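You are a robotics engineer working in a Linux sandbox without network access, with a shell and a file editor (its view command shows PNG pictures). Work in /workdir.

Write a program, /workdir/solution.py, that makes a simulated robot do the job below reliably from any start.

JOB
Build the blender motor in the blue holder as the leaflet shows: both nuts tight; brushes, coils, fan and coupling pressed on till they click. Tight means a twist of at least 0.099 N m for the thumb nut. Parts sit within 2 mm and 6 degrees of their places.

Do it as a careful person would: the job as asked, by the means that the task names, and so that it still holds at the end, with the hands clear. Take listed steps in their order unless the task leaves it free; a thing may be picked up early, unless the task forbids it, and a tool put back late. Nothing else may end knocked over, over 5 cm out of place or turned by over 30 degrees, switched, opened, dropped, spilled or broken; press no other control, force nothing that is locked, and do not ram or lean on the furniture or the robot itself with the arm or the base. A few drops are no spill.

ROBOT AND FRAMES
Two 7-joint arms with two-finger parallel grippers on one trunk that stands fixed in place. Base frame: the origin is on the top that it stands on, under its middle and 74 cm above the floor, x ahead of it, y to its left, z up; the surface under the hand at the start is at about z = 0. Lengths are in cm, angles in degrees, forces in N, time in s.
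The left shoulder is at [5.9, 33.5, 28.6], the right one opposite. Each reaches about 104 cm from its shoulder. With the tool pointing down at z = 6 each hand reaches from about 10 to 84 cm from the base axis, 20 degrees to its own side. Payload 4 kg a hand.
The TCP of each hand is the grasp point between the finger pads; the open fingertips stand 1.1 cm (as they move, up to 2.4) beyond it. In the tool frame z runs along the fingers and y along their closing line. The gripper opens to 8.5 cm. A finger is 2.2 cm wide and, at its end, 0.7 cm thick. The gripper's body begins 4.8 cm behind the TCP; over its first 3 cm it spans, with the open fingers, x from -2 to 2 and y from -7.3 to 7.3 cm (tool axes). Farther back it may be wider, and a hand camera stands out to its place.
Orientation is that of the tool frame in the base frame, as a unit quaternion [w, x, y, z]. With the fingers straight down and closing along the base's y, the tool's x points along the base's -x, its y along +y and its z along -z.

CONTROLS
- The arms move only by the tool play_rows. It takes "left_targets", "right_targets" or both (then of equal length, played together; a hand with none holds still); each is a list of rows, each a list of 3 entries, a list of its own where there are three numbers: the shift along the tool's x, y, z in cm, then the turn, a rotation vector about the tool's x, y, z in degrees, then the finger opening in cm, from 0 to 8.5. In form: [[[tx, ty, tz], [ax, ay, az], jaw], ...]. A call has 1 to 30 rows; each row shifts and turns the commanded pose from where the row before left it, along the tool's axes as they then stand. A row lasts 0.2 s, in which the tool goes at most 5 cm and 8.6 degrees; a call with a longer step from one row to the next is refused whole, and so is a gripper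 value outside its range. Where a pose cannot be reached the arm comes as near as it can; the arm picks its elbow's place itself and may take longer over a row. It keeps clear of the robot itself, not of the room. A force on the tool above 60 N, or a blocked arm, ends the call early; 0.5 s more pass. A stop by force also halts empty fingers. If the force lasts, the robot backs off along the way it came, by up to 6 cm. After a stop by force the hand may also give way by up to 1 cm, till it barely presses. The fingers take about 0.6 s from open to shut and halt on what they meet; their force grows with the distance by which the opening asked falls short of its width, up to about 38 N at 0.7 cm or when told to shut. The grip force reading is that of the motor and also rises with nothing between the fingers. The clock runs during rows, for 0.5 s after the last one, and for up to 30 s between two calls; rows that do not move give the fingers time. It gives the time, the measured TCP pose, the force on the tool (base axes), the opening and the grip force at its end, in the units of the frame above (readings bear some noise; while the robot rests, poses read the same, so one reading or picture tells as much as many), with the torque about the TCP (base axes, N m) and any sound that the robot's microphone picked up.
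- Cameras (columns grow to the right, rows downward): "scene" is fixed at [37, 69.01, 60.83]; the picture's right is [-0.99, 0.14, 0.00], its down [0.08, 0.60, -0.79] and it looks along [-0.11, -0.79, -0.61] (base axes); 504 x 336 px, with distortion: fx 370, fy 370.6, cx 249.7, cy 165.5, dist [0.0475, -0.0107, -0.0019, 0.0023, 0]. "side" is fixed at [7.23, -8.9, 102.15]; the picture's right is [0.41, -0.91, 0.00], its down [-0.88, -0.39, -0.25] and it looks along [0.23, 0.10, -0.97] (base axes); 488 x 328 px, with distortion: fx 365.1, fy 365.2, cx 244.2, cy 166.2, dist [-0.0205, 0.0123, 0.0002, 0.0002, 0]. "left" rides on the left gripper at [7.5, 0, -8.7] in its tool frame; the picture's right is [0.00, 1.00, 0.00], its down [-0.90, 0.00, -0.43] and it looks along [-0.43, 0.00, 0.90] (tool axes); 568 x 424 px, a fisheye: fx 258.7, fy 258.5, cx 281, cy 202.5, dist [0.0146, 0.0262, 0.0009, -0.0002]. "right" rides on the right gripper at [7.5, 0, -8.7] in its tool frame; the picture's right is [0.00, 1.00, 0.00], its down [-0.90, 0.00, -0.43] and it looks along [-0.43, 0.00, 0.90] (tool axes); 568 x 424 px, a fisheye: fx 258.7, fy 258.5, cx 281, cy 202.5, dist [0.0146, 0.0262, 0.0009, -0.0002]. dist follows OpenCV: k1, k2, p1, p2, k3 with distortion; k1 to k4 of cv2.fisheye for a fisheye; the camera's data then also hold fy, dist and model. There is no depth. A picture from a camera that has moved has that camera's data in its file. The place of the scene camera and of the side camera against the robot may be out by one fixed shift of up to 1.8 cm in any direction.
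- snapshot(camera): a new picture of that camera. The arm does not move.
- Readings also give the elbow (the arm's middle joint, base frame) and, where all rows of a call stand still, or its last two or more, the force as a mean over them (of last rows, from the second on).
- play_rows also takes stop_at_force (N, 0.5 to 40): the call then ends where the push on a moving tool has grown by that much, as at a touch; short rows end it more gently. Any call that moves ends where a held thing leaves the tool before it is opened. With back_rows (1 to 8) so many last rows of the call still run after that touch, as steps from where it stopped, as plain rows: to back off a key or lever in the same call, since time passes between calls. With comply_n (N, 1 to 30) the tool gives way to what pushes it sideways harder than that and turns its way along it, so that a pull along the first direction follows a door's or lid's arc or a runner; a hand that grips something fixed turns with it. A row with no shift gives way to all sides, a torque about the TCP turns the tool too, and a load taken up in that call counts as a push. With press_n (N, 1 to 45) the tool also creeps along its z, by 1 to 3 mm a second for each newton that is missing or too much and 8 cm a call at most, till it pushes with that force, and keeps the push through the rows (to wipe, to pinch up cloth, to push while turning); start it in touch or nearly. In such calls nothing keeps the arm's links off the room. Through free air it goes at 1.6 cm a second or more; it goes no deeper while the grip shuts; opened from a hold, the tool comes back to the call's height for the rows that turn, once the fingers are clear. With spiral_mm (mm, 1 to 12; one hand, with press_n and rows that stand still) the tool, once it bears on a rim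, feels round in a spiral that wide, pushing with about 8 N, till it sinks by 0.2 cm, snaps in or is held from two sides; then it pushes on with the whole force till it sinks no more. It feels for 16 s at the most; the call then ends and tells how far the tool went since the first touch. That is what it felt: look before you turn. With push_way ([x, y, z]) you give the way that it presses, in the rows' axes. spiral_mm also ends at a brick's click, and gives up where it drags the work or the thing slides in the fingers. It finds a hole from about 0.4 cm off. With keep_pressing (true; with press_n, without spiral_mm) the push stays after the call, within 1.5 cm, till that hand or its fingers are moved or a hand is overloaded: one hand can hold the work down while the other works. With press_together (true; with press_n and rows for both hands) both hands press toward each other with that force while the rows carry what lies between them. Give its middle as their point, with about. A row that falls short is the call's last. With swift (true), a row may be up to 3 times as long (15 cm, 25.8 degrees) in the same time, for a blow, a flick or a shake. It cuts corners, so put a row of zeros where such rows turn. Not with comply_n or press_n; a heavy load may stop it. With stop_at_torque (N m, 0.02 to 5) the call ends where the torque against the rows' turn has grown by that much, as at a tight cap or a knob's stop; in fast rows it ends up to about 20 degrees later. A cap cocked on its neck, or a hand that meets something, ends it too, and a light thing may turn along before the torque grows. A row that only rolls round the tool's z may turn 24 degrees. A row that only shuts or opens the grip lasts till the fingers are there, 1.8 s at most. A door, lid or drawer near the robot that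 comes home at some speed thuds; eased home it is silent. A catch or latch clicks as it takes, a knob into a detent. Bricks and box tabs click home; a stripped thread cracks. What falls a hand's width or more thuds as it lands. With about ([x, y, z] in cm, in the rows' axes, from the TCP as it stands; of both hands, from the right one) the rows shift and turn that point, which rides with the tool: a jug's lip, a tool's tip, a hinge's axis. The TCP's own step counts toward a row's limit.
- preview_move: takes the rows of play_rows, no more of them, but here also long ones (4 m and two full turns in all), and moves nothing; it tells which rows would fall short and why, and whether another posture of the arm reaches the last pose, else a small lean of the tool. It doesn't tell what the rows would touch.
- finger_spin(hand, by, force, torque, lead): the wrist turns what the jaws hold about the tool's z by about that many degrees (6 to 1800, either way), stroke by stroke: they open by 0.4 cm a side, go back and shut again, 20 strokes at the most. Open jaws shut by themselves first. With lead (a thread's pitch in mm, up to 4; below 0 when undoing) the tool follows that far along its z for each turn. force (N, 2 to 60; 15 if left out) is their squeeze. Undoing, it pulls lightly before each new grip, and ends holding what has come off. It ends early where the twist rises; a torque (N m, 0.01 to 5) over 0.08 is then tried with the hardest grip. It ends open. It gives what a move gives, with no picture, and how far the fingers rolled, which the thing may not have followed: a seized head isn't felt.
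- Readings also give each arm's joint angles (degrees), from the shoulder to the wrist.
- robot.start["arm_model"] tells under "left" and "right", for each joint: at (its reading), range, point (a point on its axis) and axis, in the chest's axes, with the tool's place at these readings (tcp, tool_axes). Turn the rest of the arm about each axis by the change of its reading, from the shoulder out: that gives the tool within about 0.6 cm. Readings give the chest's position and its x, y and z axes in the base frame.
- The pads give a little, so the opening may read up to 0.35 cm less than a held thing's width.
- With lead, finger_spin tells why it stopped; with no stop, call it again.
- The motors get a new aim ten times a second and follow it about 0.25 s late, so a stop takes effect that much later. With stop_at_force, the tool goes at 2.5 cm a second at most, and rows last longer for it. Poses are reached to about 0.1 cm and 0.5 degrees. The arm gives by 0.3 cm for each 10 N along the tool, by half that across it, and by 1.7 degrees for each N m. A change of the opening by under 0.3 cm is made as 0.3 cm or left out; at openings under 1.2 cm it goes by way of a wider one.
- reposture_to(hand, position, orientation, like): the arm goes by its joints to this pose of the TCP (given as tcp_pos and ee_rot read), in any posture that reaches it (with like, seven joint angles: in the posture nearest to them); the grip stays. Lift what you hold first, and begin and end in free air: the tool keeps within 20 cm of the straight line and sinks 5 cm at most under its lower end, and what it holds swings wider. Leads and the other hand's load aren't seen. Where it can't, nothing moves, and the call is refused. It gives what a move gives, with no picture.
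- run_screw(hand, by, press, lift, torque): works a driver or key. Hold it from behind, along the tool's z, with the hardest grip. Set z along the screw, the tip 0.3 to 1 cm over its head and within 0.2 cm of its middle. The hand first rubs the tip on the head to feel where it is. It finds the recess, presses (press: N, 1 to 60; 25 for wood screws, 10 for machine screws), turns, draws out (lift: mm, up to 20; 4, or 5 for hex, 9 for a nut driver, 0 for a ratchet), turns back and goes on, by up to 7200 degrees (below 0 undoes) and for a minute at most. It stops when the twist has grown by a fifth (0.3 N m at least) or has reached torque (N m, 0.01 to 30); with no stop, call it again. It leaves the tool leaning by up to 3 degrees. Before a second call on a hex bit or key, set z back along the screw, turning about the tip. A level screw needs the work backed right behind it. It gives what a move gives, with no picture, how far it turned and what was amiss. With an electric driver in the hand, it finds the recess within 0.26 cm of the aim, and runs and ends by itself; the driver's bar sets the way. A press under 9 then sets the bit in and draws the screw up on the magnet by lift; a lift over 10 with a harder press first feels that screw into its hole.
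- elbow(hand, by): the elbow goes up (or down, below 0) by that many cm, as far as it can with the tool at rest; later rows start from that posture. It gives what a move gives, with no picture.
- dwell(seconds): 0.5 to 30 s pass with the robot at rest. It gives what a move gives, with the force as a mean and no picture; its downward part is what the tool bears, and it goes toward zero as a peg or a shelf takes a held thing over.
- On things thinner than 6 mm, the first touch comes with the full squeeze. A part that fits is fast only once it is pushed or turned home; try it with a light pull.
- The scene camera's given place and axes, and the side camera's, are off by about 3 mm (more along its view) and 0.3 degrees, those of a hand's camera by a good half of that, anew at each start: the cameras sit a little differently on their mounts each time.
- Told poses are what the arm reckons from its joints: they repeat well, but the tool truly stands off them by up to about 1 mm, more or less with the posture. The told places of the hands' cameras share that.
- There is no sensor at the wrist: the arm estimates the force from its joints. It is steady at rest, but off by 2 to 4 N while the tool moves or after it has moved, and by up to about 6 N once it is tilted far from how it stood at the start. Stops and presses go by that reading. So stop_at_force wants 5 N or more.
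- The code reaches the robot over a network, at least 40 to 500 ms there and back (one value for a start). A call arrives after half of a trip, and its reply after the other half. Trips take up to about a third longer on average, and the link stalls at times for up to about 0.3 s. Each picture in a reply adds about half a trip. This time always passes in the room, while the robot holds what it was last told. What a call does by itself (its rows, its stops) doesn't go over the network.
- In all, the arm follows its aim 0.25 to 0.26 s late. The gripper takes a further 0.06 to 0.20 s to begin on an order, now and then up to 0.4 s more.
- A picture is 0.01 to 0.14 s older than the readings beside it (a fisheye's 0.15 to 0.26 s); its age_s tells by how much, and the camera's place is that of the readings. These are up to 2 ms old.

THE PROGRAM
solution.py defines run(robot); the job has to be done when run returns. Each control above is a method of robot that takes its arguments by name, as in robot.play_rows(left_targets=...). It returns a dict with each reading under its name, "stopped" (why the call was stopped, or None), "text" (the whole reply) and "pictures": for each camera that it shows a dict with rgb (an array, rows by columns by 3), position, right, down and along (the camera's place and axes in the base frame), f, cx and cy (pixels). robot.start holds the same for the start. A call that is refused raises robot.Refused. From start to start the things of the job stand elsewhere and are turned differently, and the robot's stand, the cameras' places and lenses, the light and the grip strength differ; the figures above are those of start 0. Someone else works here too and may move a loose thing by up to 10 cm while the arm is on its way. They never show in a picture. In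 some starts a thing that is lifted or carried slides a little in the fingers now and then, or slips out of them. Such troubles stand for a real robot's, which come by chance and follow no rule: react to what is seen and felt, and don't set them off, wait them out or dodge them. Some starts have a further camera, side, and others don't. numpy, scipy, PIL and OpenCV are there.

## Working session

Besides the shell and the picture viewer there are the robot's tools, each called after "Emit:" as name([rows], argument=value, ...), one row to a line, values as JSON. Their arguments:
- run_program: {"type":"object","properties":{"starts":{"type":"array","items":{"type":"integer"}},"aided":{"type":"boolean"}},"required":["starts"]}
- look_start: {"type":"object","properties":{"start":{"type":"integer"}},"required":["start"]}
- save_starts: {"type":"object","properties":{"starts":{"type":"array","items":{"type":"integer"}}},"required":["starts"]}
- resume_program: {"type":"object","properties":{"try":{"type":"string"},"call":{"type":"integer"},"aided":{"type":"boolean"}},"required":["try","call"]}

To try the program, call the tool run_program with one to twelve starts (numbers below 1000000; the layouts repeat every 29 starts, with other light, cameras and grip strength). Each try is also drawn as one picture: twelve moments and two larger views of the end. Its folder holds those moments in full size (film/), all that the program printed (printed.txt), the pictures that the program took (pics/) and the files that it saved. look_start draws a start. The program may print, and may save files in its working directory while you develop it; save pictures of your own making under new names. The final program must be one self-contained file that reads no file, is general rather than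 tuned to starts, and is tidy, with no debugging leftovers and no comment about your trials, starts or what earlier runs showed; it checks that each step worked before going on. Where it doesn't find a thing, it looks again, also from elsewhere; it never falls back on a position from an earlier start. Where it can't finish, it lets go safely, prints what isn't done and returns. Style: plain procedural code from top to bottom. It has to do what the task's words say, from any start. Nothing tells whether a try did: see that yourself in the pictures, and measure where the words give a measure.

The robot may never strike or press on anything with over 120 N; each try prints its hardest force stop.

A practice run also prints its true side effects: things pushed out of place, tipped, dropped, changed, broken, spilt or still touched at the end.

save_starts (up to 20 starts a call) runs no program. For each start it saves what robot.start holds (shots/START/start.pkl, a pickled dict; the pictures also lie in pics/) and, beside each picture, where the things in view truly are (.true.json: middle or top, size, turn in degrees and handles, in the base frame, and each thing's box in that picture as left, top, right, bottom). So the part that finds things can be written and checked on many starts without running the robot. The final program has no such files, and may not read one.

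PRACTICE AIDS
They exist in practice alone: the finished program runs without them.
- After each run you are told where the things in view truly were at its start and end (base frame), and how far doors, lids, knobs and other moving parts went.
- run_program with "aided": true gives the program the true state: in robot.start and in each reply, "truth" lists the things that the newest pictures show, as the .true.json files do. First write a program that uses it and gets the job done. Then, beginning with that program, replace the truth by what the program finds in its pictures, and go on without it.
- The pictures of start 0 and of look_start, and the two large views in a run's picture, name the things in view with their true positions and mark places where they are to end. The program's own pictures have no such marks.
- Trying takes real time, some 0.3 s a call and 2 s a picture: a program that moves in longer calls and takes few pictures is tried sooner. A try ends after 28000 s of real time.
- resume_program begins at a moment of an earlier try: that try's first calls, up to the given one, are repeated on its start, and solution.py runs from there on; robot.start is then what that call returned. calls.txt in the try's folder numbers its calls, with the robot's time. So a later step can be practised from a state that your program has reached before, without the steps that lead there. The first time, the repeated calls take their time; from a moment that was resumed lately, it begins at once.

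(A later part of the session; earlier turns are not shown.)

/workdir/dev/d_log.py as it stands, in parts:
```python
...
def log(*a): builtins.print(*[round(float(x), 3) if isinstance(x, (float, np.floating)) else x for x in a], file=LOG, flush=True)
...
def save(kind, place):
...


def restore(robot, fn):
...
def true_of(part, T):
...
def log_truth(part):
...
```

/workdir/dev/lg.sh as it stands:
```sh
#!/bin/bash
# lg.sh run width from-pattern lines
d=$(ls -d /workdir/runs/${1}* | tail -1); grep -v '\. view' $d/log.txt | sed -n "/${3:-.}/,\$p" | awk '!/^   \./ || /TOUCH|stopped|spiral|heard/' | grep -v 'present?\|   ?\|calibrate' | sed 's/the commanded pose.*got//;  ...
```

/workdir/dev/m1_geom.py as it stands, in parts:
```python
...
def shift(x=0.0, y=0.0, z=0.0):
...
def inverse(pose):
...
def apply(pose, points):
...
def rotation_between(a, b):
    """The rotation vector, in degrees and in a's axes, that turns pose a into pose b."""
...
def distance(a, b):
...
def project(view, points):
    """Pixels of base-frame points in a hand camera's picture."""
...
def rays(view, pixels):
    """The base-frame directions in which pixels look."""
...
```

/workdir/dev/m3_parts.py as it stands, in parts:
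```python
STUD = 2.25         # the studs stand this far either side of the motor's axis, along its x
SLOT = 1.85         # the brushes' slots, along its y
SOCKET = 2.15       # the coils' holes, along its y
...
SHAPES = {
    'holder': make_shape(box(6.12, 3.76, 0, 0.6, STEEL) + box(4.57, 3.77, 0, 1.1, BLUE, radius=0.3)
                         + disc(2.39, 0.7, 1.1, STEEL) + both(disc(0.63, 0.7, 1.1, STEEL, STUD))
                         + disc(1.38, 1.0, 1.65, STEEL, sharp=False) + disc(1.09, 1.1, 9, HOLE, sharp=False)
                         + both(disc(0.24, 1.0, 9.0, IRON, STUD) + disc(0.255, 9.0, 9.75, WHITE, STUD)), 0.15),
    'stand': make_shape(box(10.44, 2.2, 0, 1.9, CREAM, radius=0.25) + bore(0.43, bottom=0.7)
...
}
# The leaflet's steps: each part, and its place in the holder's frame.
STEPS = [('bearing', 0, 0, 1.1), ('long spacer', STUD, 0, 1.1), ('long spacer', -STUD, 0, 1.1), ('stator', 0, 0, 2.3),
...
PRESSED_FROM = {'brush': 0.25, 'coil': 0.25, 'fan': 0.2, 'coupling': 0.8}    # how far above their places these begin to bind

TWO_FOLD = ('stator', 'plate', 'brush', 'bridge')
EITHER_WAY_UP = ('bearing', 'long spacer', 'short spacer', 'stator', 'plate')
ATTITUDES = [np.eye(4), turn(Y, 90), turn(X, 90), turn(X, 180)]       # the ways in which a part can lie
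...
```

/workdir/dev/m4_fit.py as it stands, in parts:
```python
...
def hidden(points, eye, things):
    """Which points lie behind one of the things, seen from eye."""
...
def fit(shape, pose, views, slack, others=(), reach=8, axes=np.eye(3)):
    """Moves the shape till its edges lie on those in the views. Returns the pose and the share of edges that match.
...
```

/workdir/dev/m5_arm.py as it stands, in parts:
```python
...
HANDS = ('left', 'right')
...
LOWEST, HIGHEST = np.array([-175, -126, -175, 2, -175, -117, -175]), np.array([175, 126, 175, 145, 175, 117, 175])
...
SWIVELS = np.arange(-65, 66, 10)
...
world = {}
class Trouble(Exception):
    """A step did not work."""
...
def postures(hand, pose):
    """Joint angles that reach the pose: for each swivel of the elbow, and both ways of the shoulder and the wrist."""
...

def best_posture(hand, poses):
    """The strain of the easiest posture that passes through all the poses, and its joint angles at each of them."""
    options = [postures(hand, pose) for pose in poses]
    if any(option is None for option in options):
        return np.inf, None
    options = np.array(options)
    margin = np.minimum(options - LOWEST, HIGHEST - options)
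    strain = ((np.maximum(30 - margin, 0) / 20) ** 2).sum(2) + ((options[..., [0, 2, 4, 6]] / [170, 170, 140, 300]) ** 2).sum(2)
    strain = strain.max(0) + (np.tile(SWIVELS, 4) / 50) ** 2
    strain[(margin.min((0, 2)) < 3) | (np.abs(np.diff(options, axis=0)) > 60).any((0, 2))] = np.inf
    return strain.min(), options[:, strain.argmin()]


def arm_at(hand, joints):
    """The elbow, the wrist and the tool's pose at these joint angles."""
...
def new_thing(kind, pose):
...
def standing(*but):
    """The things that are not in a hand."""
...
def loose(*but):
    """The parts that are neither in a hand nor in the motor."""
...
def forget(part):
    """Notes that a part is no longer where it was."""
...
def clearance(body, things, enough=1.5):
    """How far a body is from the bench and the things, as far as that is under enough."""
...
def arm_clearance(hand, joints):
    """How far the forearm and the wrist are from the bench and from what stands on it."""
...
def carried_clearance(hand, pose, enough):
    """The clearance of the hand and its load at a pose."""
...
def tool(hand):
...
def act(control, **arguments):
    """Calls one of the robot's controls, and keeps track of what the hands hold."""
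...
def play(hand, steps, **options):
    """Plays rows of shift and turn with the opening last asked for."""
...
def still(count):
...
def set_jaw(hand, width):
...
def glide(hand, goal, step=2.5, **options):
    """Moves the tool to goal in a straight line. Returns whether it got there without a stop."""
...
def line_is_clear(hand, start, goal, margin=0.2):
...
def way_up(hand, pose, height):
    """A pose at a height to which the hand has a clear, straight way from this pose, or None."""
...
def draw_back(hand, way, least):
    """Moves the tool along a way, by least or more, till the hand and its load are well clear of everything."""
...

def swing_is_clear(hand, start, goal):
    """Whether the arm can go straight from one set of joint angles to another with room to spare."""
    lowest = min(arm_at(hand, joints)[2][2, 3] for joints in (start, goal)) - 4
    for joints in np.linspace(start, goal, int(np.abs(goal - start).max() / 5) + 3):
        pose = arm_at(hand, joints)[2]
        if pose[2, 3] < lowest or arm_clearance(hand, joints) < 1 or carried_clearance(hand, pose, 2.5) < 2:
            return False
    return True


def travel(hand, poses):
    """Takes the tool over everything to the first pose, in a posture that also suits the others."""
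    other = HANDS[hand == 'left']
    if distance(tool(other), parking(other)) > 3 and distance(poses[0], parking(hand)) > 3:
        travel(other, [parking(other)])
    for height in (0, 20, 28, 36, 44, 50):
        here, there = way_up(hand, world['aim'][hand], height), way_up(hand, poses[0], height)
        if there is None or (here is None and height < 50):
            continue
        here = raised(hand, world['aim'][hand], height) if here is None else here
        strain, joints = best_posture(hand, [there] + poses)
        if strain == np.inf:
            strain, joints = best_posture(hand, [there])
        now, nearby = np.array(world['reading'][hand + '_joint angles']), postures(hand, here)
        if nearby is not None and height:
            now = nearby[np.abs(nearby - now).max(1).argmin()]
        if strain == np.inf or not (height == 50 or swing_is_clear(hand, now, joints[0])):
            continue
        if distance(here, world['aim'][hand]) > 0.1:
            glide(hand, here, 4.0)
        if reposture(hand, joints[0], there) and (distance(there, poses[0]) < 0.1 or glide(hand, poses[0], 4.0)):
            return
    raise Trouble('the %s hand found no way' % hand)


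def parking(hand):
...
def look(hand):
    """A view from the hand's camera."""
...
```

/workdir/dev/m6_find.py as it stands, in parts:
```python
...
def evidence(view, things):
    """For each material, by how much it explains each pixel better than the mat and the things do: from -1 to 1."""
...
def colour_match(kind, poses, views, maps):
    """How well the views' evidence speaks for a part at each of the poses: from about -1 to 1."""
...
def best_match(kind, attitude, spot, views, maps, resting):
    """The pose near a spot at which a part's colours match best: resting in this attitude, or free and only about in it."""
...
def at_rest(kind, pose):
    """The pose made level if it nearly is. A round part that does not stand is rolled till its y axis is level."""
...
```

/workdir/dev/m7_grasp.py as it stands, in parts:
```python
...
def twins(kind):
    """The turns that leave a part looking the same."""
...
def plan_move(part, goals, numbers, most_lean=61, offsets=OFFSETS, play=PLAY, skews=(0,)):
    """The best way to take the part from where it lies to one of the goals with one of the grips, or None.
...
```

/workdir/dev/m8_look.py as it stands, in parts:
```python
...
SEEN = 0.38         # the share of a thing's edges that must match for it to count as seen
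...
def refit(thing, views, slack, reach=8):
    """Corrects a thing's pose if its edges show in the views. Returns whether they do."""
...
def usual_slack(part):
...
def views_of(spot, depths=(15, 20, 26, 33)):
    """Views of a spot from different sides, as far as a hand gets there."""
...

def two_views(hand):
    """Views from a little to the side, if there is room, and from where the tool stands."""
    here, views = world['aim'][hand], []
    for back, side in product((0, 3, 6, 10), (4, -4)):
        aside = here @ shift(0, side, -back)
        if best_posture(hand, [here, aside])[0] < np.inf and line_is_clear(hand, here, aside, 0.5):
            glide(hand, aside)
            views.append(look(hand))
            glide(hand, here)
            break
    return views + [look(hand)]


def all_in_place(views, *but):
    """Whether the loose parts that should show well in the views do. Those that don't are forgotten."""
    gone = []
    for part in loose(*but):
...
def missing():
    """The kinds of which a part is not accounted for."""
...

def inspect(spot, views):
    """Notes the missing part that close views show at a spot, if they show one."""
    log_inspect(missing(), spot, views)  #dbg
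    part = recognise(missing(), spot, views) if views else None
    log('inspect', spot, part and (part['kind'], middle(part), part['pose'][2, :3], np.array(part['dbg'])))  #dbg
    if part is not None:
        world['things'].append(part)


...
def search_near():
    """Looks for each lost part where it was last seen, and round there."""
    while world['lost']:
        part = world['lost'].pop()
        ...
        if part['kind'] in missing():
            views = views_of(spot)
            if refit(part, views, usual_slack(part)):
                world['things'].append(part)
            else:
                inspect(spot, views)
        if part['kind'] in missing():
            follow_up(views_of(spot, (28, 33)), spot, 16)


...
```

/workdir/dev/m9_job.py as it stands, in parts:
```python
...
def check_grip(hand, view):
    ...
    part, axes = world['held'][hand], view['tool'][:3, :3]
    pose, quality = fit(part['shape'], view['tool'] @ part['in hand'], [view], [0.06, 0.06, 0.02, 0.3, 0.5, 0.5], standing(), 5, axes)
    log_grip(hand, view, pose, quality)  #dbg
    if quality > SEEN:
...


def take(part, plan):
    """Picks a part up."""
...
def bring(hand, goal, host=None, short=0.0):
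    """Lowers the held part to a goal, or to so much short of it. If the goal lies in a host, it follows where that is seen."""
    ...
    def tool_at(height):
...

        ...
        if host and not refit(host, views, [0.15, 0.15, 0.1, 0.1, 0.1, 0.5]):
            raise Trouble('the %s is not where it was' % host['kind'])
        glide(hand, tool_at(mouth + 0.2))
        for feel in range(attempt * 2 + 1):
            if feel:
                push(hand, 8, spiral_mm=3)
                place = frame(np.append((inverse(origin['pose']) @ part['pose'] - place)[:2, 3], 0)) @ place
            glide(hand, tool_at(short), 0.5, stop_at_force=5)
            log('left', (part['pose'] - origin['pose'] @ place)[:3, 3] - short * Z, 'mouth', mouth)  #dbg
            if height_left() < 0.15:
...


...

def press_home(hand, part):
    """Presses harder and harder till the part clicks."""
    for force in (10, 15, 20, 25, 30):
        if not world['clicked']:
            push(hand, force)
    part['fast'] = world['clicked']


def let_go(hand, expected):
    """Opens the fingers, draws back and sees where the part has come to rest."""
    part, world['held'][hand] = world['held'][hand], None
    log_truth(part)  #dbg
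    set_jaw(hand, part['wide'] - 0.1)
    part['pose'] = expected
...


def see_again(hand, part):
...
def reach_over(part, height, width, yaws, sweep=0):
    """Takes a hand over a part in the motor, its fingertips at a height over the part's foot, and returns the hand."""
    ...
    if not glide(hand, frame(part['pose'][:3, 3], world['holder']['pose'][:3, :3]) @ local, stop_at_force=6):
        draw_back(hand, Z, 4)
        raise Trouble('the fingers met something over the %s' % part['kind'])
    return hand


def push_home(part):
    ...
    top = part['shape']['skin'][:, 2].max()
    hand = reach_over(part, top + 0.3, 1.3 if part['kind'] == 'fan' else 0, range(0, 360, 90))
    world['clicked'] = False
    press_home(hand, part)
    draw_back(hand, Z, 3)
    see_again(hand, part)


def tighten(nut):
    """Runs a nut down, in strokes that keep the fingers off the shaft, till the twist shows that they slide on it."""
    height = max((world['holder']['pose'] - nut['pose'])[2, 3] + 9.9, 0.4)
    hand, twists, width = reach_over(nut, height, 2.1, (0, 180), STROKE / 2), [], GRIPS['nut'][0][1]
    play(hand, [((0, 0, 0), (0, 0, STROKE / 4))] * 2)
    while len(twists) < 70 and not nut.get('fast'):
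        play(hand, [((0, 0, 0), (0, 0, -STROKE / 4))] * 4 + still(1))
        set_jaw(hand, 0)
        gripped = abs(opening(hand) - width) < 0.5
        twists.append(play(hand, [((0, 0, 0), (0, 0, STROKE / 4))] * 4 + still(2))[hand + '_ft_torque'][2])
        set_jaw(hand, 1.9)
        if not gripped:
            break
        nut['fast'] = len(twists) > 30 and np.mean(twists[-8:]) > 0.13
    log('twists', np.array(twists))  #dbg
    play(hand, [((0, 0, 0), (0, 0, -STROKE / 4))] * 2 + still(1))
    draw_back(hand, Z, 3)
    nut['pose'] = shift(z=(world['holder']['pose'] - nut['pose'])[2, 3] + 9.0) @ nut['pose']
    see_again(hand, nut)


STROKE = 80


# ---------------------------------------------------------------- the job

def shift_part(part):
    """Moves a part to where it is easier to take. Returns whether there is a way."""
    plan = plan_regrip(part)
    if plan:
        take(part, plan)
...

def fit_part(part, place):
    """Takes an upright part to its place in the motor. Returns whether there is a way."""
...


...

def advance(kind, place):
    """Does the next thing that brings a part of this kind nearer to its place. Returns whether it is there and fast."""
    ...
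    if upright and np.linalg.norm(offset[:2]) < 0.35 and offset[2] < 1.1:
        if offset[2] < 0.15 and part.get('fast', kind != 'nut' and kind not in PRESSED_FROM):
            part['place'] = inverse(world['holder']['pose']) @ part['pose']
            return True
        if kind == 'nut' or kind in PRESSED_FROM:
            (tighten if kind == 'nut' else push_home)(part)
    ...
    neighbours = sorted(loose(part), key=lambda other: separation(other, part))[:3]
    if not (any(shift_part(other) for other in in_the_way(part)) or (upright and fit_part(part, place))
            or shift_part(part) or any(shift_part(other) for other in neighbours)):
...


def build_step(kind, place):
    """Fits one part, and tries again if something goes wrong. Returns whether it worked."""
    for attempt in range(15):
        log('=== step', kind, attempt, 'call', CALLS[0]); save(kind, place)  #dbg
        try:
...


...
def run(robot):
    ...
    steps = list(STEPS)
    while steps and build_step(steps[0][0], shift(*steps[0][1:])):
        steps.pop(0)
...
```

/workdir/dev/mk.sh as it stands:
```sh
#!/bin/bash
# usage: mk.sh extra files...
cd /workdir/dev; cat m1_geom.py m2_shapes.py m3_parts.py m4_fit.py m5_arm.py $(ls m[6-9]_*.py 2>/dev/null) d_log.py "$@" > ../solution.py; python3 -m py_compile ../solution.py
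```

View /workdir/runs/025_start11/film.png

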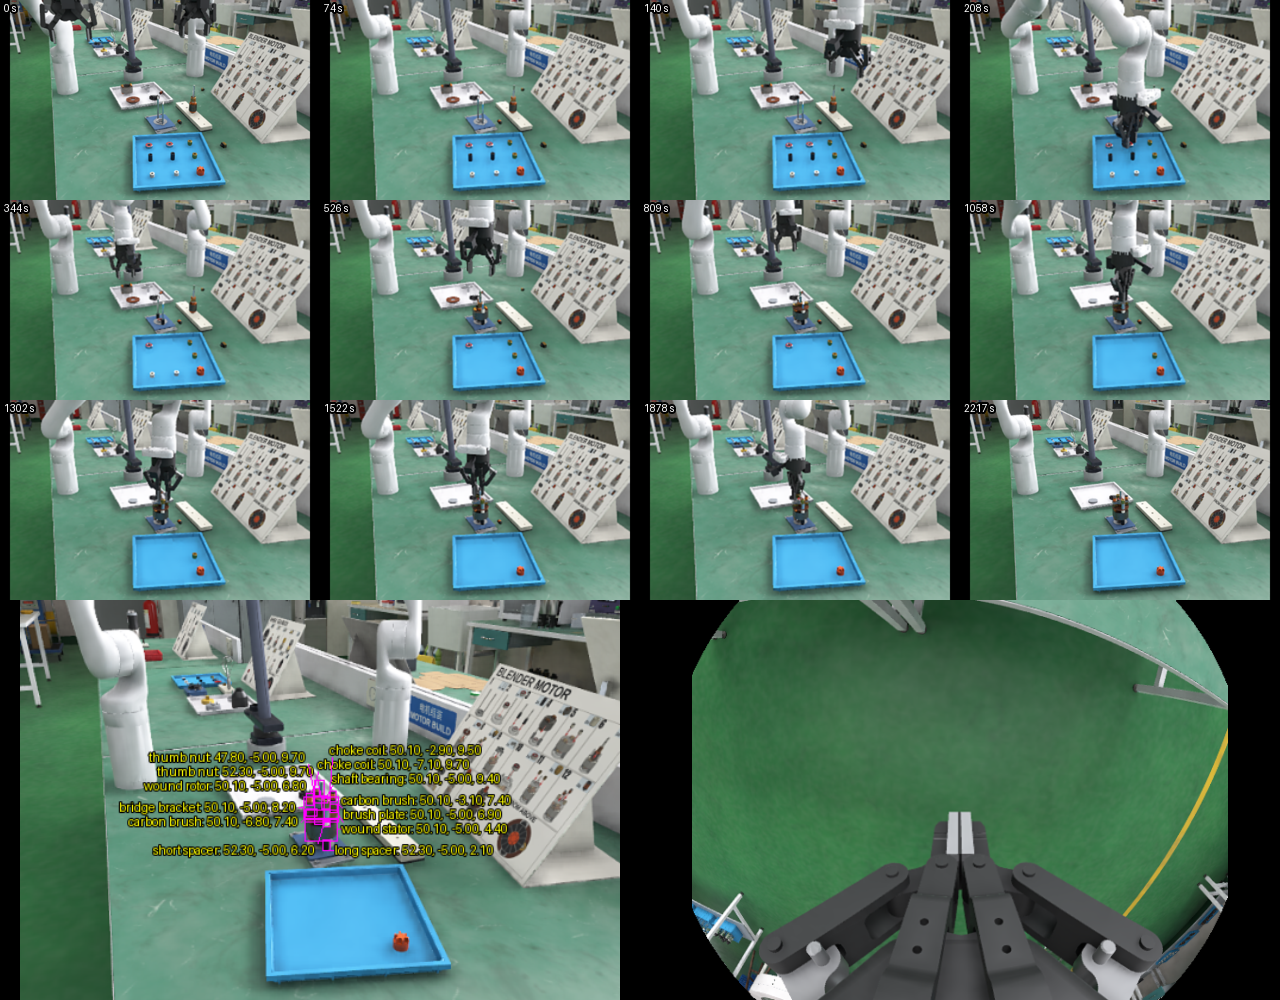

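```bash
cd /workdir/dev; sed -i 's#ls -d /workdir/runs/${1}\* | tail -1#ls -d /workdir/runs/${1} /workdir/runs/${1}_* 2>/dev/null | head -1#' lg.sh; grep -h 'press_n\|^pressed' ../runs/025_start11/log.txt | cut -c1-150 | sed 's/.push_way.: \[[^]]*\]//' | tail -22;  grep -h 'press_n\|^pressed' ../runs/025_start1/log.txt | cut -c1-150 | sed 's/.push_way.: \[[^]]*\]//'; ./lg.sh 025_start1 170 'call 504' 24; ./lg.sh 025_start1 370 'call 827' 100 | grep -A1 twists
```

```text
   . 447 t789 play r 6 {'press_n': 10, } [50.05 -6.85  9.65] F [-1. -1.  9.] w 1.2 35.1   
   . 448 t791 play r 6 {'press_n': 15, } [50.05 -6.85  9.62] F [-2. -2. 14.] w 1.2 34.7   
   . 449 t793 play r 6 {'press_n': 20, } [50.07 -6.86  9.6 ] F [-3. -3. 20.] w 1.2 35.1   
   . 450 t795 play r 6 {'press_n': 25, } [50.08 -6.86  9.52] F [-5. -5. 25.] w 1.2 34.5   heard: snap
pressed [ 0.15 -0.03 -0.26] True
   . 546 t931 play r 6 {'press_n': 8, , 'spiral_mm': 3} [50.04 -5.   11.79] F [-1.  2. -0.] w 2.21 34.6  stopped in row 6 
   . 1111 t1818 play r 6 {'press_n': 10, } [50.15 -2.38 11.62] F [-2.  0. 10.] w 1.15 34.5   
   . 1112 t1820 play r 6 {'press_n': 15, } [50.21 -2.31 11.6 ] F [-2.  1. 14.] w 1.15 34.4   
   . 1113 t1822 play r 6 {'press_n': 20, } [50.21 -2.22 11.38] F [-3. -0. 20.] w 1.15 34.6   heard: snap
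pressed [ 0.13  0.23 -0.23] True
   . 1205 t1977 play r 6 {'press_n': 10, } [50.15 -7.49 12.02] F [-2. -1. 10.] w 1.15 34.7   
   . 1206 t1979 play r 6 {'press_n': 15, } [50.14 -7.5  12.01] F [-1. -1. 15.] w 1.15 34.5   
   . 1207 t1981 play r 6 {'press_n': 20, } [50.13 -7.49 11.91] F [-4. -2. 20.] w 1.15 34.6   
   . 1208 t1982 play r 6 {'press_n': 25, } [50.15 -7.48 11.59] F [-4. -3. 25.] w 1.15 34.8   
   . 1209 t1984 play r 6 {'press_n': 30, } [50.14 -7.49 11.35] F [-5. -4. 30.] w 1.15 35.1   
pressed [ 0.05  0.06 -0.29] False
   . 1286 t2090 play r 6 {'press_n': 10, } [50.05 -7.54 11.91] F [-2.  1. 10.] w 1.2 34.7   
   . 1287 t2092 play r 6 {'press_n': 15, } [50.07 -7.53 11.9 ] F [-3. -0. 14.] w 1.2 34.9   
   . 1288 t2094 play r 6 {'press_n': 20, } [50.12 -7.55 11.83] F [-5. -1. 20.] w 1.2 34.7   
   . 1289 t2096 play r 6 {'press_n': 25, } [50.13 -7.53 11.4 ] F [-5. -2. 24.] w 1.15 34.5   
   . 1290 t2098 play r 6 {'press_n': 30, } [50.15 -7.52 11.39] F [-6. -3. 30.] w 1.15 34.4   
pressed [ 0.14  0.06 -0.17] False
   . 532 t945 play l 6 {'press_n': 10, } [49.76  6.91 10.03] F [-2.  2. 10.] w 1.2 43.2   
   . 533 t947 play l 6 {'press_n': 15, } [49.8   6.92 10.03] F [-3.  4. 15.] w 1.2 42.5   
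   . 534 t949 play l 6 {'press_n': 20, } [49.84  6.91  9.99] F [-4.  5. 20.] w 1.2 42.3   
   . 535 t951 play l 6 {'press_n': 25, } [49.85  6.89  9.98] F [-5.  5. 25.] w 1.2 42.6   
   . 536 t953 play l 6 {'press_n': 30, } [49.88  6.88  9.97] F [-6.  6. 29.] w 1.2 42.9   
pressed [0.18 0.02 0.19] False
   . 659 t1140 play l 6 {'press_n': 10, } [50.18  6.95  9.86] F [-1.  3. 10.] w 1.2 42.9   
   . 660 t1142 play l 6 {'press_n': 15, } [50.2   6.96  9.83] F [-2.  4. 14.] w 1.2 42.3   
   . 661 t1144 play l 6 {'press_n': 20, } [50.16  6.96  9.44] F [-2.  4. 14.] w 1.2 43.0   
   . 662 t1145 play l 6 {'press_n': 25, } [50.18  6.96  9.41] F [-5.  6. 25.] w 1.2 42.9   
   . 663 t1147 play l 6 {'press_n': 30, } [50.17  6.99  9.37] F [-6.  7. 29.] w 1.2 42.8   heard: snap
pressed [ 0.05  0.08 -0.41] True
   . 720 t1254 play l 6 {'press_n': 10, } [50.12  3.14  9.88] F [-2.  1.  8.] w 1.2 43.0   
   . 721 t1256 play l 6 {'press_n': 15, } [50.12  3.16  9.56] F [-3.  2. 15.] w 1.2 42.6   heard: pop
   . 722 t1258 play l 6 {'press_n': 20, } [50.14  3.13  9.54] F [-4.  3. 20.] w 1.2 42.7   
   . 723 t1259 play l 6 {'press_n': 25, } [50.18  3.06  9.46] F [-5.  3. 24.] w 1.2 42.8   heard: snap
pressed [ 0.12 -0.08 -0.31] True
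   . 788 t1370 play r 6 {'press_n': 8, , 'spiral_mm': 3} [49.93  4.95 11.79] F [ 1. -0.  3.] w 2.21 43.3  stopped in row 
   . 1526 t2506 play l 6 {'press_n': 10, } [50.14  7.47 11.6 ] F [-3.  2. 10.] w 1.15 42.6   
   . 1527 t2508 play l 6 {'press_n': 15, } [50.12  7.47 11.58] F [-4.  3. 15.] w 1.15 42.8   
   . 1528 t2510 play l 6 {'press_n': 20, } [50.13  7.5  11.46] F [-5.  4. 21.] w 1.15 43.4   heard: snap
pressed [ 0.01  0.04 -0.14] True
=== step brush 5 call 504
plan brush ('left', [1.69, 0 , 0 , 0 , 0.65, 0.9]), 'to', [50., 7., 7.]), [-0., 0., 1.]))
fit brush [127, 128] [33.19 -7.95 -0.05] moved [0.06 0.05 -0.06] [0 0 -0.3] q 0.612
fit brush [127, 128, 129] [33.19 -7.94 -0.06] moved [0 0.01 -0.01] [0 0 0.16] q 0.572
grip brush 130 moved [-0.05 0.08 -0.] q 0.557 | wide [-0.02 -0.02 -0.08] [-0.01 -4.35 -0.03] q 0.655 | true [0.12 0.04 -0.06] 2
grip brush 131 moved [-0.03 -0.19 -0.] q 0.569 | wide [-0.05 0.01 0.02] [0.02 -0.31 -0.03] q 0.442 | true [0.11 0 -0.14] 1
fit holder [131] [50.03 5.13 -0.02] moved [0.06 0.06 -0.02] [0.05 -0.16 0.09] q 0.611
 . 526 t939 play l 3 {'stop_at_force': 5} [49.94 6.82 10.9] F [0 -1. 1.] w 1.2 42.7 2 : TOUCH; 
left [0 -0.03 0.89] mouth 1.0
grip brush 132 moved [0 -0.17 0.] q 0.676 | wide [0 0 0.] [0.01 -0.85 -0.01] q 0.254 | true [0.17 0.14 -0.12] 1
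fit holder [132] [50.01 5.14 0.01] moved [-0.02 0.01 0.03] [0.05 -0.02 0.08] q 0.599
left [-0.01 0.05 0.03] mouth 1.0
pressed [0.18 0.02 0.19] False
truth carbon brush off [-0.32 -0.18 0.1] tilt 0 yaw 0.0 z [6.9, 8.5]
fit brush [133] [50.23 6.96 6.77] moved [0 -0.02 -0.04] [0 0 -0.32] q 0.158
forget brush [50.22 6.98 7.6]
truth brush plate off [-0.22 -1.98 -0.7] tilt 1 yaw 179.0 z [6.7, 7.1]
=== step brush 6 call 539
vantage [50.22 6.98 7.6] ((6.052610695173542), 'left')
fit holder [134, 135, 136] [49.97 5.11 -0.01] moved [-0.04 -0.03 -0.03] [0 0 -0.18] q 0.645
fit brush [134, 135, 136] [50.3 6.98 6.78] moved [0.07 0 -0.03] [0.01 0.01 2.87] q 0.271
inspect [50.22 6.98 7.6] None
vantage [50.22 6.98 7.6] ((11.275110232464256), 'left')
fit holder [137, 138, 139] [50 5.15 -0.07] moved [0.03 0.04 -0.05] [0 0 0.06] q 0.663
twists [0.3 0.08 0.33 0.19 0.05 0.26 0.09 0.05 0.03 0.01 0.09 0.41 -0.01 0.07 0.17 0.01 0.07 0.14 0.18 0.14 0.08 0.18 0.01 0.13 -0.04 -0.02 0.23 0.37 0.09 0.31 0.09]
fit nut [207, 208] [52.22 5. 8.95] moved [-0.04 -0.04 -0.05] [0 0 -0.03] q 0.617
--
twists [0.11 0.1 0.04 0.02 0.01 0.16 0.2 0.13 -0.09 0.23 0.23 -0.05 0.1 -0.15 0.01 0.14 0.1 0.05 -0.09 0.02 0.06 0.12 0.1 0.03 0.03 0.06 0.24 0.21 0.05 0.1 0.19 0.08 0.11
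 0.05 0.11 0.04 0.11 -0.04 0.14 0.02 0.1 0.02 -0.04 0.02 0.06 0.01 0.12 0.07 0.14 0.07 0.16 0.01 0.14 -0.05 0.07 -0.01 0.14 -0.07 0.05 0.09 0.15 0.06 0.12 0.05 0.19 -0.01
--
twists [0.07 0.04 0.1 0.25 0.11 0.17 0.19 0.32 0.24 0.12 0.04 0.1 0 0.06 0.21 0.04 0.1 0.1 0.04 0.25 0.02 0.14 0.05 0.12 0.07 0.08 0.11 0.25 0.14 0.2 0.09]
fit nut [223, 224] [47.71 5.15 8.96] moved [0 -0.03 -0.03] [0 0 -0.13] q 0.593
```

```bash
cd /workdir/dev; cat > x1.py <<'EOF'
def run(robot):
    restore(robot, '/workdir/runs/025_start11/world615.pkl')
    nut = max(loose(), key=lambda p: p['pose'][2, 3] * (p['kind'] == 'nut'))
    height = max((world['holder']['pose'] - nut['pose'])[2, 3] + 9.9, 0.4)
    hand = reach_over(nut, height, 2.1, (0, 180), STROKE / 2)
    def state(r):
        t = true_of(nut, r.get('truth', []))
        return '%5.2f %s' % (r[hand + '_ft_torque'][2], t and (t['yaw'], t['foot_top_z'][0]))
    play(hand, [((0, 0, 0), (0, 0, STROKE / 4))] * 2)
    for k in range(42):
        a = play(hand, [((0, 0, 0), (0, 0, -STROKE / 4))] * 4 + still(1))
        set_jaw(hand, 0); b = world['reading']
        c = play(hand, [((0, 0, 0), (0, 0, STROKE / 4))] * 4)
        d = act('dwell', seconds=1)
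        set_jaw(hand, 1.9); e = world['reading']
        if k % 4 == 0 or k > 24: look(hand)
        f = act('dwell', seconds=0.5)
        log('stroke', k, *[state(r) for r in (a, b, c, d, e, f)])
    for k in range(6):
        play(hand, [((0, 0, 0), (0, 0, -STROKE / 4))] * 4 + still(1))
        before = tool(hand)
        r = act('finger_spin', hand=hand, by=70, force=38, torque=0.13, lead=0.8)
        log('spin', state(r), rotation_between(before, tool(hand)), r['text'][:600].replace('\n', ' | '))
        world['jaw'][hand] = 1.9
        left = 80 - rotation_between(before, tool(hand))[2]
        play(hand, [((0, 0, 0), (0, 0, left / 4))] * 4)
EOF
./mk.sh x1.py; grep -n '^ *61[3-6]' ../runs/025_start11/calls.txt | cut -c1-150
```

```text
613:613 1021.5 s snapshot
614:614 1022.8 s play_rows
615:615 1023.0 s snapshot
616:616 1024.2 s play_rows
```

Emit:
resume_program(try="025_start11", call=615, aided=true)

```text
start 11: the program crashed; ended at 1034 s after 7 calls; force stops 0; side effects: none; picture: runs/026_start11/film.png
truly, at the start (base frame, cm): wound stator middle [19.0, -8.7, 2.5], turned -1.0 degrees; wound rotor middle [49.7, 7.9, 6.7], turned -2.0 degrees; brush plate middle [29.0, -8.8, 1.3], turned -1.0 degrees; bridge bracket middle [19.1, 0.8, 1.6], turned -1.0 degrees; shaft bearing middle [62.3, -13.7, 0.8], turned -16.0 degrees; long spacer middle [68.6, -15.5, 1.4], turned -16.0 degrees; short spacer middle [74.8, -17.3, 0.9], turned -16.0 degrees; shaft bearing middle [64.0, -7.7, 0.8], turned -16.0 degrees; long spacer middle [70.3, -9.5, 1.4], turned -16.0 degrees; short spacer middle [76.5, -11.3, 0.9], turned -16.0 degrees; thumb nut middle [65.8, -1.7, 1.1], turned -16.0 degrees; carbon brush middle [28.1, 25.1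, 0.6], turned 63.0 degrees; choke coil middle [26.2, 5.2, 1.4], turned -105.0 degrees; thumb nut middle [72.0, -3.5, 1.1], turned -16.0 degrees; carbon brush middle [69.8, 7.4, 0.6], turned -95.0 degrees; choke coil middle [52.3, 1.5, 0.6], turned -1.0 degrees
truly, at the end (base frame, cm): wound stator middle [50.1, -5.3, 4.6], turned -1.0 degrees; wound rotor middle [50.7, -7.0, 9.2], turned -17.0 degrees; brush plate middle [50.8, -7.1, 9.2], turned -2.0 degrees; bridge bracket middle [51.0, -7.9, 10.4], turned -7.0 degrees; shaft bearing middle [51.0, -8.4, 11.4], turned -34.0 degrees; long spacer middle [47.7, -5.0, 2.5], turned 7.0 degrees; short spacer middle [48.0, -5.4, 6.5], turned 58.0 degrees; shaft bearing middle [50.0, -5.0, 1.8], turned -31.0 degrees; long spacer middle [52.2, -5.1, 2.2], turned -17.0 degrees; short spacer middle [52.4, -5.5, 6.3], turned 41.0 degrees; thumb nut middle [58.8, -6.8, 0.6], turned -99.0 degrees; carbon brush middle [50.7, -8.9, 8.6], turned -2.0 degrees; choke coil middle [26.1, 5.2, 1.4], turned -112.0 degrees; thumb nut middle [72.0, -3.5, 1.1], turned -16.0 degrees; carbon brush middle [50.9, -5.9, 10.7], turned -2.0 degrees; choke coil middle [52.3, 1.5, 0.6], turned -1.0 degrees
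Traceback (most recent call last):
  File "solution.py", line 1637, in run
    hand = reach_over(nut, height, 2.1, (0, 180), STROKE / 2)
  File "solution.py", line 1417, in reach_over
    raise Trouble('the %s is not where it was' % part['kind'])
<run_path>.Trouble: the nut is not where it was
```

View /workdir/runs/026_start11/film.png

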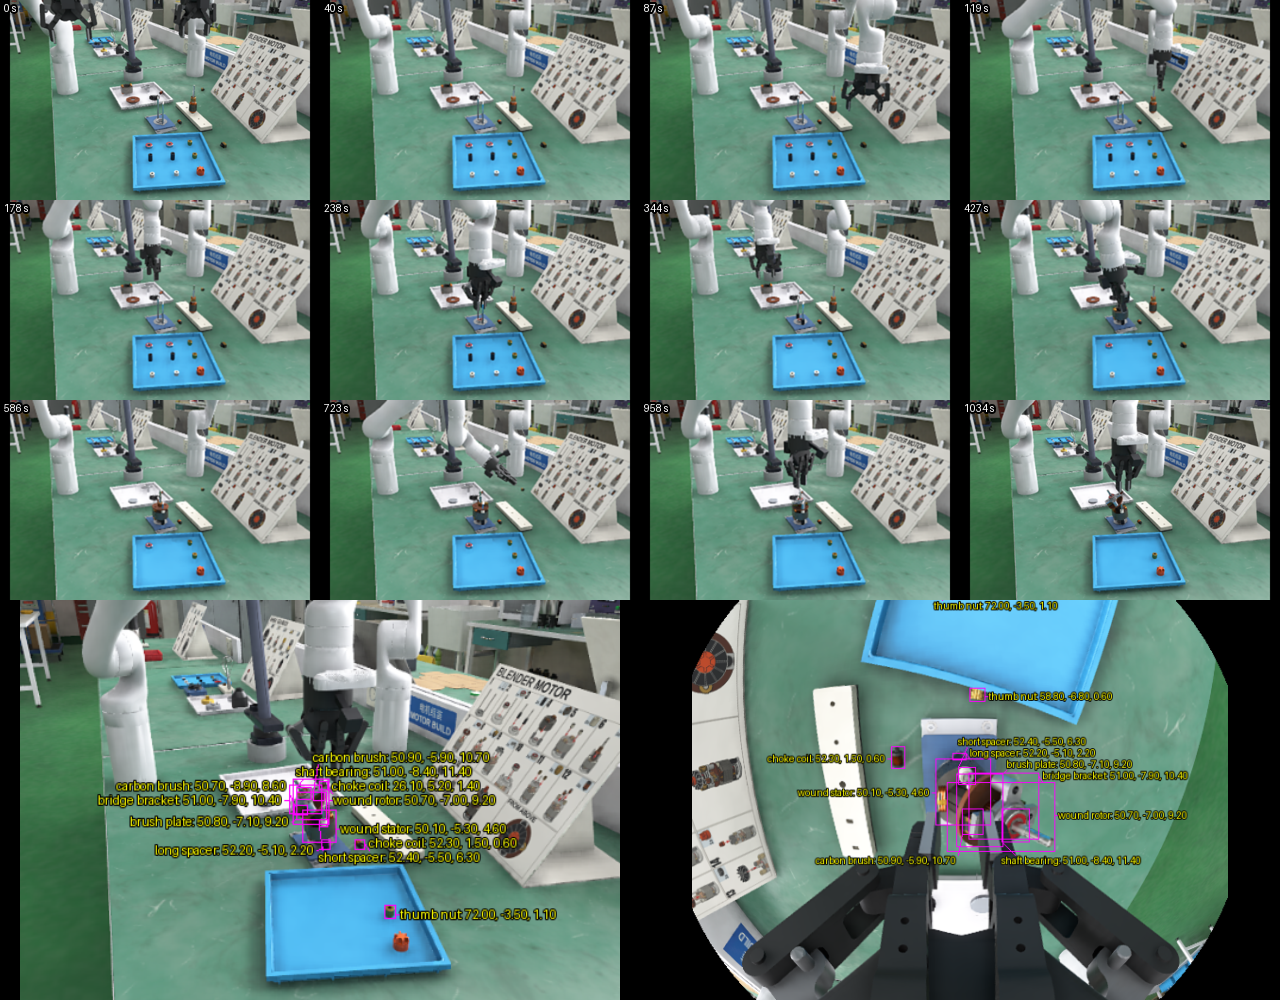

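```bash
cd /workdir/runs; cat 026_start11/log.txt | cut -c1-200; head -5 026_start11/calls.txt; tail -12 026_start11/calls.txt; grep -n 'refus' 025_start11/calls.txt | head; sed -n 310,322p 025_start11/calls.txt; grep -n '\. 61[0-9] ' 025_start11/log.txt | cut -c1-120
```

```text
   . 616 t1028 play r 2  [52.83 -5.16 18.14] F [ 1.  0. -2.] w 2.11 0.2   
   . 617 t1029 repo r 0  [52.27 -4.9  18.31] F [ 1.  1. -1.] w 2.11 0.1 [ 27  38  -7  76   5  66 -35]  
   . 618 t1031 play r 3  [52.29 -4.93 15.81] F [ 1.  1. -2.] w 2.11 0.0   
   . 619 t1032 play r 3  [52.2  -8.96 15.85] F [1. 2. 0.] w 2.11 0.0   
   . view 0 right
   . 621 t1033 play r 3  [52.26 -4.89 15.78] F [ 0.  0. -1.] w 2.11 0.0   
   . view 1 right
fit nut [0, 1] [52.27 -4.66  9.47] moved [0.02 0.29 0.02] [-0.  0.  0.] q 0.332
forget nut [52.25 -4.96 10.16]
1 1.6 s play_rows
2 3.1 s play_rows
3 4.2 s play_rows
4 12.6 s reposture_to
5 22.2 s reposture_to
611 1023.1 s play_rows
612 1024.4 s play_rows
613 1024.6 s snapshot
614 1025.9 s play_rows
615 1026.1 s snapshot
616 1027.6 s play_rows
617 1029.3 s reposture_to
618 1030.6 s play_rows
619 1031.9 s play_rows
620 1032.0 s snapshot
621 1033.4 s play_rows
622 1033.6 s snapshot
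310 574.2 s play_rows
311 575.5 s play_rows
312 575.7 s snapshot
313 577.6 s play_rows
314 579.4 s play_rows
315 581.2 s play_rows
316 583.1 s play_rows
317 584.9 s play_rows
318 586.4 s play_rows
319 587.9 s play_rows
320 593.2 s reposture_to
321 594.5 s play_rows
322 595.8 s play_rows
1021:   . 610 t1018 play r 2  [52.34 -5.   12.1 ] F [ 1. -0.  0.] w 2.11 0.0   
1022:   . 611 t1020 play r 4  [52.34 -4.98 16.12] F [ 0.  0. -0.] w 2.11 0.0   
1023:   . 612 t1021 play r 3  [53.38 -8.83 16.13] F [ 0.  2. -1.] w 2.11 0.1   
1025:   . 614 t1023 play r 3  [52.36 -5.   16.04] F [-0.  1. -1.] w 2.11 0.0   
1031:   . 616 t1024 play r 2  [52.37 -5.01 16.07] F [ 0.  1. -0.] w 2.11 0.1   
1032:   . 617 t1026 play r 2  [52.36 -4.94 20.04] F [ 0.  1. -1.] w 2.11 0.0   
1033:   . 618 t1027 repo r 0  [52.31 -4.98 19.96] F [ 1.  2. -0.] w 2.11 0.1 [ 27  37  -7  75   4  69 -34]  
1034:   . 619 t1028 play r 2  [52.31 -4.92 18.28] F [ 0.  1. -0.] w 2.11 0.0   
```

```bash
cd /workdir/dev; cat > sub.py <<'EOF'
def sub(fn, a, b):
    s=open(fn).read(); assert s.count(a)==1, (fn, s.count(a), a); open(fn,'w').write(s.replace(a,b,1))
def subdef(fn, name, new):
    import re
    s=open(fn).read(); m=re.search(r'^def %s\(.*?(?=^\n\n|\Z)'%name, s, re.S|re.M); assert m,(fn,name)
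    open(fn,'w').write(s[:m.start()]+new.strip('\n')+'\n'+s[m.end():])
EOF
python3 - <<'EOF'
from sub import *
subdef('m5_arm.py','best_posture','''
def best_postures(hand, poses):
    """For each way of the shoulder and the wrist that passes through all the poses: its strain, and the joint angles at each pose."""
    options = [postures(hand, pose) for pose in poses]
    if any(option is None for option in options):
        return []
    options = np.array(options)
    margin = np.minimum(options - LOWEST, HIGHEST - options)
    strain = ((np.maximum(30 - margin, 0) / 20) ** 2).sum(2) + ((options[..., [0, 2, 4, 6]] / [170, 170, 140, 300]) ** 2).sum(2)
    strain = strain.max(0) + (np.tile(SWIVELS, 4) / 50) ** 2
    strain[(margin.min((0, 2)) < 3) | (np.abs(np.diff(options, axis=0)) > 60).any((0, 2))] = np.inf
    easiest = strain.reshape(4, -1).argmin(1) + len(SWIVELS) * np.arange(4)
    return [(strain[index], options[:, index]) for index in easiest if strain[index] < np.inf]


def best_posture(hand, poses):
    return min(best_postures(hand, poses), key=lambda posture: posture[0], default=(np.inf, None))
''')
subdef('m5_arm.py','reposture','''
def swing(hand, joints, goal):
    """Takes the arm straight to the joint angles of a goal, in stages. Returns whether it got there."""
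    start = np.array(world['reading'][hand + '_joint angles'])
    stages = np.linspace(start, joints, int(np.abs(joints - start).max() / 50) + 2)[1:]
    for like, pose in zip(stages, [arm_at(hand, stage)[2] for stage in stages[:-1]] + [goal]):
        quaternion = np.roll(Rotation.from_matrix(pose[:3, :3]).as_quat(), 1)
        try:
            reply = act('reposture_to', hand=hand, position=pose[:3, 3].tolist(), orientation=quaternion.tolist(), like=like.tolist())
        except world['robot'].Refused as refusal:
            log('refused', refusal, start, like, joints)  #dbg
            return False
        astray = reply['stopped'] or distance(tool(hand), pose) > 0.5
        world['aim'][hand] = tool(hand) if astray else pose
        if astray:
            return False
    return True
''')
subdef('m5_arm.py','swing_is_clear','''
def swing_is_clear(hand, start, goal):
    """Whether the arm can go straight from one set of joint angles to another with room to spare."""
    return all(arm_clearance(hand, joints) > 1 and carried_clearance(hand, arm_at(hand, joints)[2], 2.5) > 2
               for joints in np.linspace(start, goal, int(np.abs(goal - start).max() / 4) + 3))
''')
subdef('m5_arm.py','travel','''
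def travel(hand, poses):
    """Takes the tool over everything to the first pose, in a posture that also suits the others."""
    other = HANDS[hand == 'left']
    if distance(tool(other), parking(other)) > 3 and distance(poses[0], parking(hand)) > 3:
        travel(other, [parking(other)])
    for tolerance, height in product((2, np.inf), (0, 20, 28, 36, 44, 52)):
        here, there = way_up(hand, world['aim'][hand], height), way_up(hand, poses[0], height)
        if here is None or there is None:
            continue
        now, nearby = np.array(world['reading'][hand + '_joint angles']), postures(hand, here)
        if nearby is not None and height:
            now = nearby[np.abs(nearby - now).max(1).argmin()]
        options = best_postures(hand, [there] + poses) or best_postures(hand, [there])
        for strain, joints in sorted(options, key=lambda option: option[0] + np.abs(option[1][0] - now).sum() / 300):
            if strain < min(option[0] for option in options) + tolerance and swing_is_clear(hand, now, joints[0]):
                if distance(here, world['aim'][hand]) > 0.1:
                    glide(hand, here, 4.0)
                if swing(hand, joints[0], there) and (distance(there, poses[0]) < 0.1 or glide(hand, poses[0], 4.0)):
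                    return
                break
    raise Trouble('the %s hand found no way' % hand)
''')
s=open('m3_parts.py').read()
a=s.index("# The leaflet's steps"); b=s.index("TWO_FOLD = (")
s=s[:a]+'''# The leaflet's steps: each part, its place in the holder's frame, and how far above that it is let go or begins to bind.
STEPS = [('bearing', (0, 0, 1.1), 0.4), ('long spacer', (STUD, 0, 1.1), 0.6), ('long spacer', (-STUD, 0, 1.1), 0.6), ('stator', (0, 0, 2.3), 0),
         ('short spacer', (STUD, 0, 5.7), 0), ('short spacer', (-STUD, 0, 5.7), 0), ('rotor', (0, 0, 0.8), 0), ('plate', (0, 0, 6.7), 0),
         ('brush', (0, SLOT, 6.6), 0), ('brush', (0, -SLOT, 6.6), 0), ('bridge', (0, 0, 7.1), 0), ('bearing', (0, 0, 9.0), 0.2),
         ('nut', (STUD, 0, 9.0), 0.5), ('nut', (-STUD, 0, 9.0), 0.5), ('coil', (0, SOCKET, 8.5), 0.05), ('coil', (0, -SOCKET, 8.5), 0.05),
         ('fan', (0, 0, 10.88), 0.2), ('coupling', (0, 0, 11.9), 0.75)]
CLICKING = ('brush', 'coil', 'fan', 'coupling')
'''+s[b:]
open('m3_parts.py','w').write(s)

subdef('m8_look.py','two_views','''
def two_views(hand):
    """Views from a little to the side, if there is room, and from where the tool stands."""
    here, views = world['aim'][hand], []
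    for back, side in product((0, 3, 6, 9), (4, -4)):
        behind, aside = here @ shift(z=-back), here @ shift(0, side, -back)
        if best_posture(hand, [here, aside])[0] < np.inf and line_is_clear(hand, behind, aside, 0.5):
            way = [behind] if back else []
            for pose in way + [aside]:
                glide(hand, pose)
            views.append(look(hand))
            for pose in way + [here]:
                glide(hand, pose)
            break
    return views + [look(hand)]
''')
subdef('m6_find.py','recognise','''
def recognise(kinds, spot, views, guess=None):
    """The part of one of these kinds that close views show at a spot, or None. A part that is guessed to be there is tried too."""
    things, best, part = standing(), 0.5, None
    if guess is not None:
        pose, quality = fit(guess['shape'], guess['pose'], views, usual_slack(guess), things)
        log('   ? guess', guess['kind'], quality)  #dbg
        if quality > SEEN:
            best, part = quality + 0.2, {**guess, 'pose': pose}
            part['dbg'] = 9, quality, best  #dbg
    maps = [evidence(view, things) for view in views]
    for view, values in zip(views, maps):
        eye, pixels = view['pose'][:3, 3], np.argwhere(view['unblocked'].T)
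        pixels = pixels[np.linalg.norm(pixels - project(view, spot), axis=1) < 45]
        ways = rays(view, pixels)
        behind = hidden(eye + ways * (eye[2] - spot[2]) / np.maximum(-ways[:, 2:], 0.1), eye, things)
        values[:, pixels[behind, 1], pixels[behind, 0]] = 0
    for kind, attitude, resting in product(kinds, ATTITUDES, (True, False)):
        shape, pose = SHAPES[kind], best_match(kind, attitude, spot, views, maps, resting)
        pose, _ = fit(shape, pose, views, [0.15, 0.15, 0.05, 0, 0, 6] if resting else [0.1] * 3 + [4] * 3, things, 6)
        pose, quality = fit(shape, at_rest(kind, pose), views, [0.05] * 3 + [0, 0, 2], things, 3)
        match = colour_match(kind, pose[None], views, maps)[0]
        score = 0.5 * min(match, 0.6) + quality - 0.5 * abs(clearance(new_thing(kind, pose), things)) - 0.05 * (not resting)
        log('   ?', kind, resting, np.round(pose[2, :3], 2), apply(pose, SHAPES[kind]['middle']), 'match', match, 'q', quality, score)  #dbg
        if score > best:
            best, part = score, new_thing(kind, pose)
            part['dbg'] = match, quality, score  #dbg
    if part is not None and guess is not None and distance(part['pose'], guess['pose']) < 0.2 and guess.get('fast'):
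        part['fast'] = True
    return part
''')
sub('m8_look.py','def inspect(spot, views):','def inspect(spot, views, guess=None):')
sub('m8_look.py','recognise(missing(), spot, views)','recognise(missing(), spot, views, guess)')
sub('m8_look.py','''            views = views_of(spot)
            if refit(part, views, usual_slack(part)):
                world['things'].append(part)
            else:
                inspect(spot, views)
''','''            inspect(spot, views_of(spot), part)
''')
f='m9_job.py'
sub(f,"[0.06, 0.06, 0.02, 0.3, 0.5, 0.5]","[0.05, 0.015, 0.03, 0.3, 1.0, 0.3]")
sub(f,'''            raise Trouble('the %s is not where it was' % host['kind'])
        glide(hand, tool_at(mouth + 0.2))
        for feel in range(attempt * 2 + 1):
''','''            raise Trouble('the %s is not where it was' % host['kind'])
        glide(hand, tool_at(mouth + 0.2))
        log('settle', (tool(hand) - world['aim'][hand])[:3, 3])  #dbg
        for feel in range(3 if attempt else 1):
''')
sub(f,"            log('left', ","            log_truth(part)  #dbg\n            log('left', ")
sub(f,"    for force in (10, 15, 20, 25, 30):\n        if not world['clicked']:","    for force in forces:\n        if not world['clicked']:")
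sub(f,"def press_home(hand, part):","def press_home(hand, part, forces):")
sub(f,'''    part['fast'] = world['clicked']
''','''    part['fast'] = world['clicked'] or part['kind'] not in CLICKING
''')
sub(f,"""1.3 if part['kind'] == 'fan' else 0, range(0, 360, 90))
    world['clicked'] = False
    press_home(hand, part)
""","""1.3 if part['kind'] in ('fan', 'bearing') else 0, range(0, 360, 90))
    world['clicked'] = False
    press_home(hand, part, (10, 20, 28, 35, 42) if part['kind'] in CLICKING else (8,))
""")
sub(f,'''        draw_back(hand, Z, 4)
        raise Trouble('the fingers met''','''        draw_back(hand, Z, 4)
        forget(part)
        raise Trouble('the fingers met''')
subdef(f,'fit_part','''
def fit_part(part, place, short):
    """Takes an upright part to its place in the motor. Returns whether there is a way."""
    kind, holder = part['kind'], world['holder']
    above = shift(z=0 if kind in CLICKING else short)
    plan = plan_move(part, holder['pose'] @ above @ place @ twins(kind), [0], 33)
    if plan:
        hand, place = plan['hand'], inverse(holder['pose'] @ above) @ plan['goal']
        take(part, plan)
        world['clicked'] = False
        bring(hand, holder['pose'] @ above @ place, holder, short - above[2, 3])
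        if kind in CLICKING:
            press_home(hand, part, (10, 15, 20, 25, 30))
            log('pressed', (part['pose'] - holder['pose'] @ place)[:3, 3], part['fast'])  #dbg
        settled = kind != 'nut' and part.get('fast', True)
        let_go(hand, holder['pose'] @ shift(z=0 if settled else short) @ place)
    return bool(plan)
''')
sub(f,"def advance(kind, place):","def advance(kind, place, short):")
sub(f,"kind not in PRESSED_FROM):","kind not in CLICKING):")
sub(f,"if kind == 'nut' or kind in PRESSED_FROM:","if kind in ('nut', 'bearing') + CLICKING:")
sub(f,"fit_part(part, place))","fit_part(part, place, short))")
sub(f,"def build_step(kind, place):","def build_step(kind, position, short):")
sub(f,"save(kind, place)","save(kind, position)")
sub(f,"advance(kind, place):","advance(kind, shift(*position), short):")
sub(f,"build_step(steps[0][0], shift(*steps[0][1:]))","build_step(*steps[0])")
subdef(f,'tighten','''
def tighten(nut):
    height = max((world['holder']['pose'] - nut['pose'])[2, 3] + 9.9, 0.4)
    hand = reach_over(nut, height, 2.1, (0, 180), STROKE / 2)
    def state(r):
        t = true_of(nut, r.get('truth', []))
        return '%5.2f %s' % (r[hand + '_ft_torque'][2], t and (t['yaw'], t['foot_top_z'][0]))
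    play(hand, [((0, 0, 0), (0, 0, STROKE / 4))] * 2)
    for k in range(38):
        a = play(hand, [((0, 0, 0), (0, 0, -STROKE / 4))] * 4 + still(1))
        if k in (10, 11, 12, 35, 36, 37):
            before = tool(hand)
            r = act('finger_spin', hand=hand, by=70, force=38, torque=0.13, lead=0.8)
            log('spin', state(r), rotation_between(before, tool(hand)), (tool(hand) - before)[:3, 3], ' | '.join(l for l in r['text'].split('\\n') if not l.startswith(('left_', 'right_', 'chest'))))
            left = 80 - rotation_between(before, tool(hand))[2]
            play(hand, [((0, 0, 0), (0, 0, left / 4))] * 4)
            continue
        set_jaw(hand, 0); b = world['reading']
        c = play(hand, [((0, 0, 0), (0, 0, STROKE / 4))] * 4)
        d = act('dwell', seconds=1)
        set_jaw(hand, 1.9); e = world['reading']
        log('stroke', k, *[state(r) for r in (a, b, c, d, e)])
    nut['fast'] = True
    play(hand, [((0, 0, 0), (0, 0, -STROKE / 4))] * 2 + still(1))
    world['aim'][hand] = tool(hand)
    draw_back(hand, Z, 3)
    nut['pose'] = shift(z=(world['holder']['pose'] - nut['pose'])[2, 3] + 9.0) @ nut['pose']
    see_again(hand, nut)
''')
EOF
./mk.sh
```

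```text
(no output)
```

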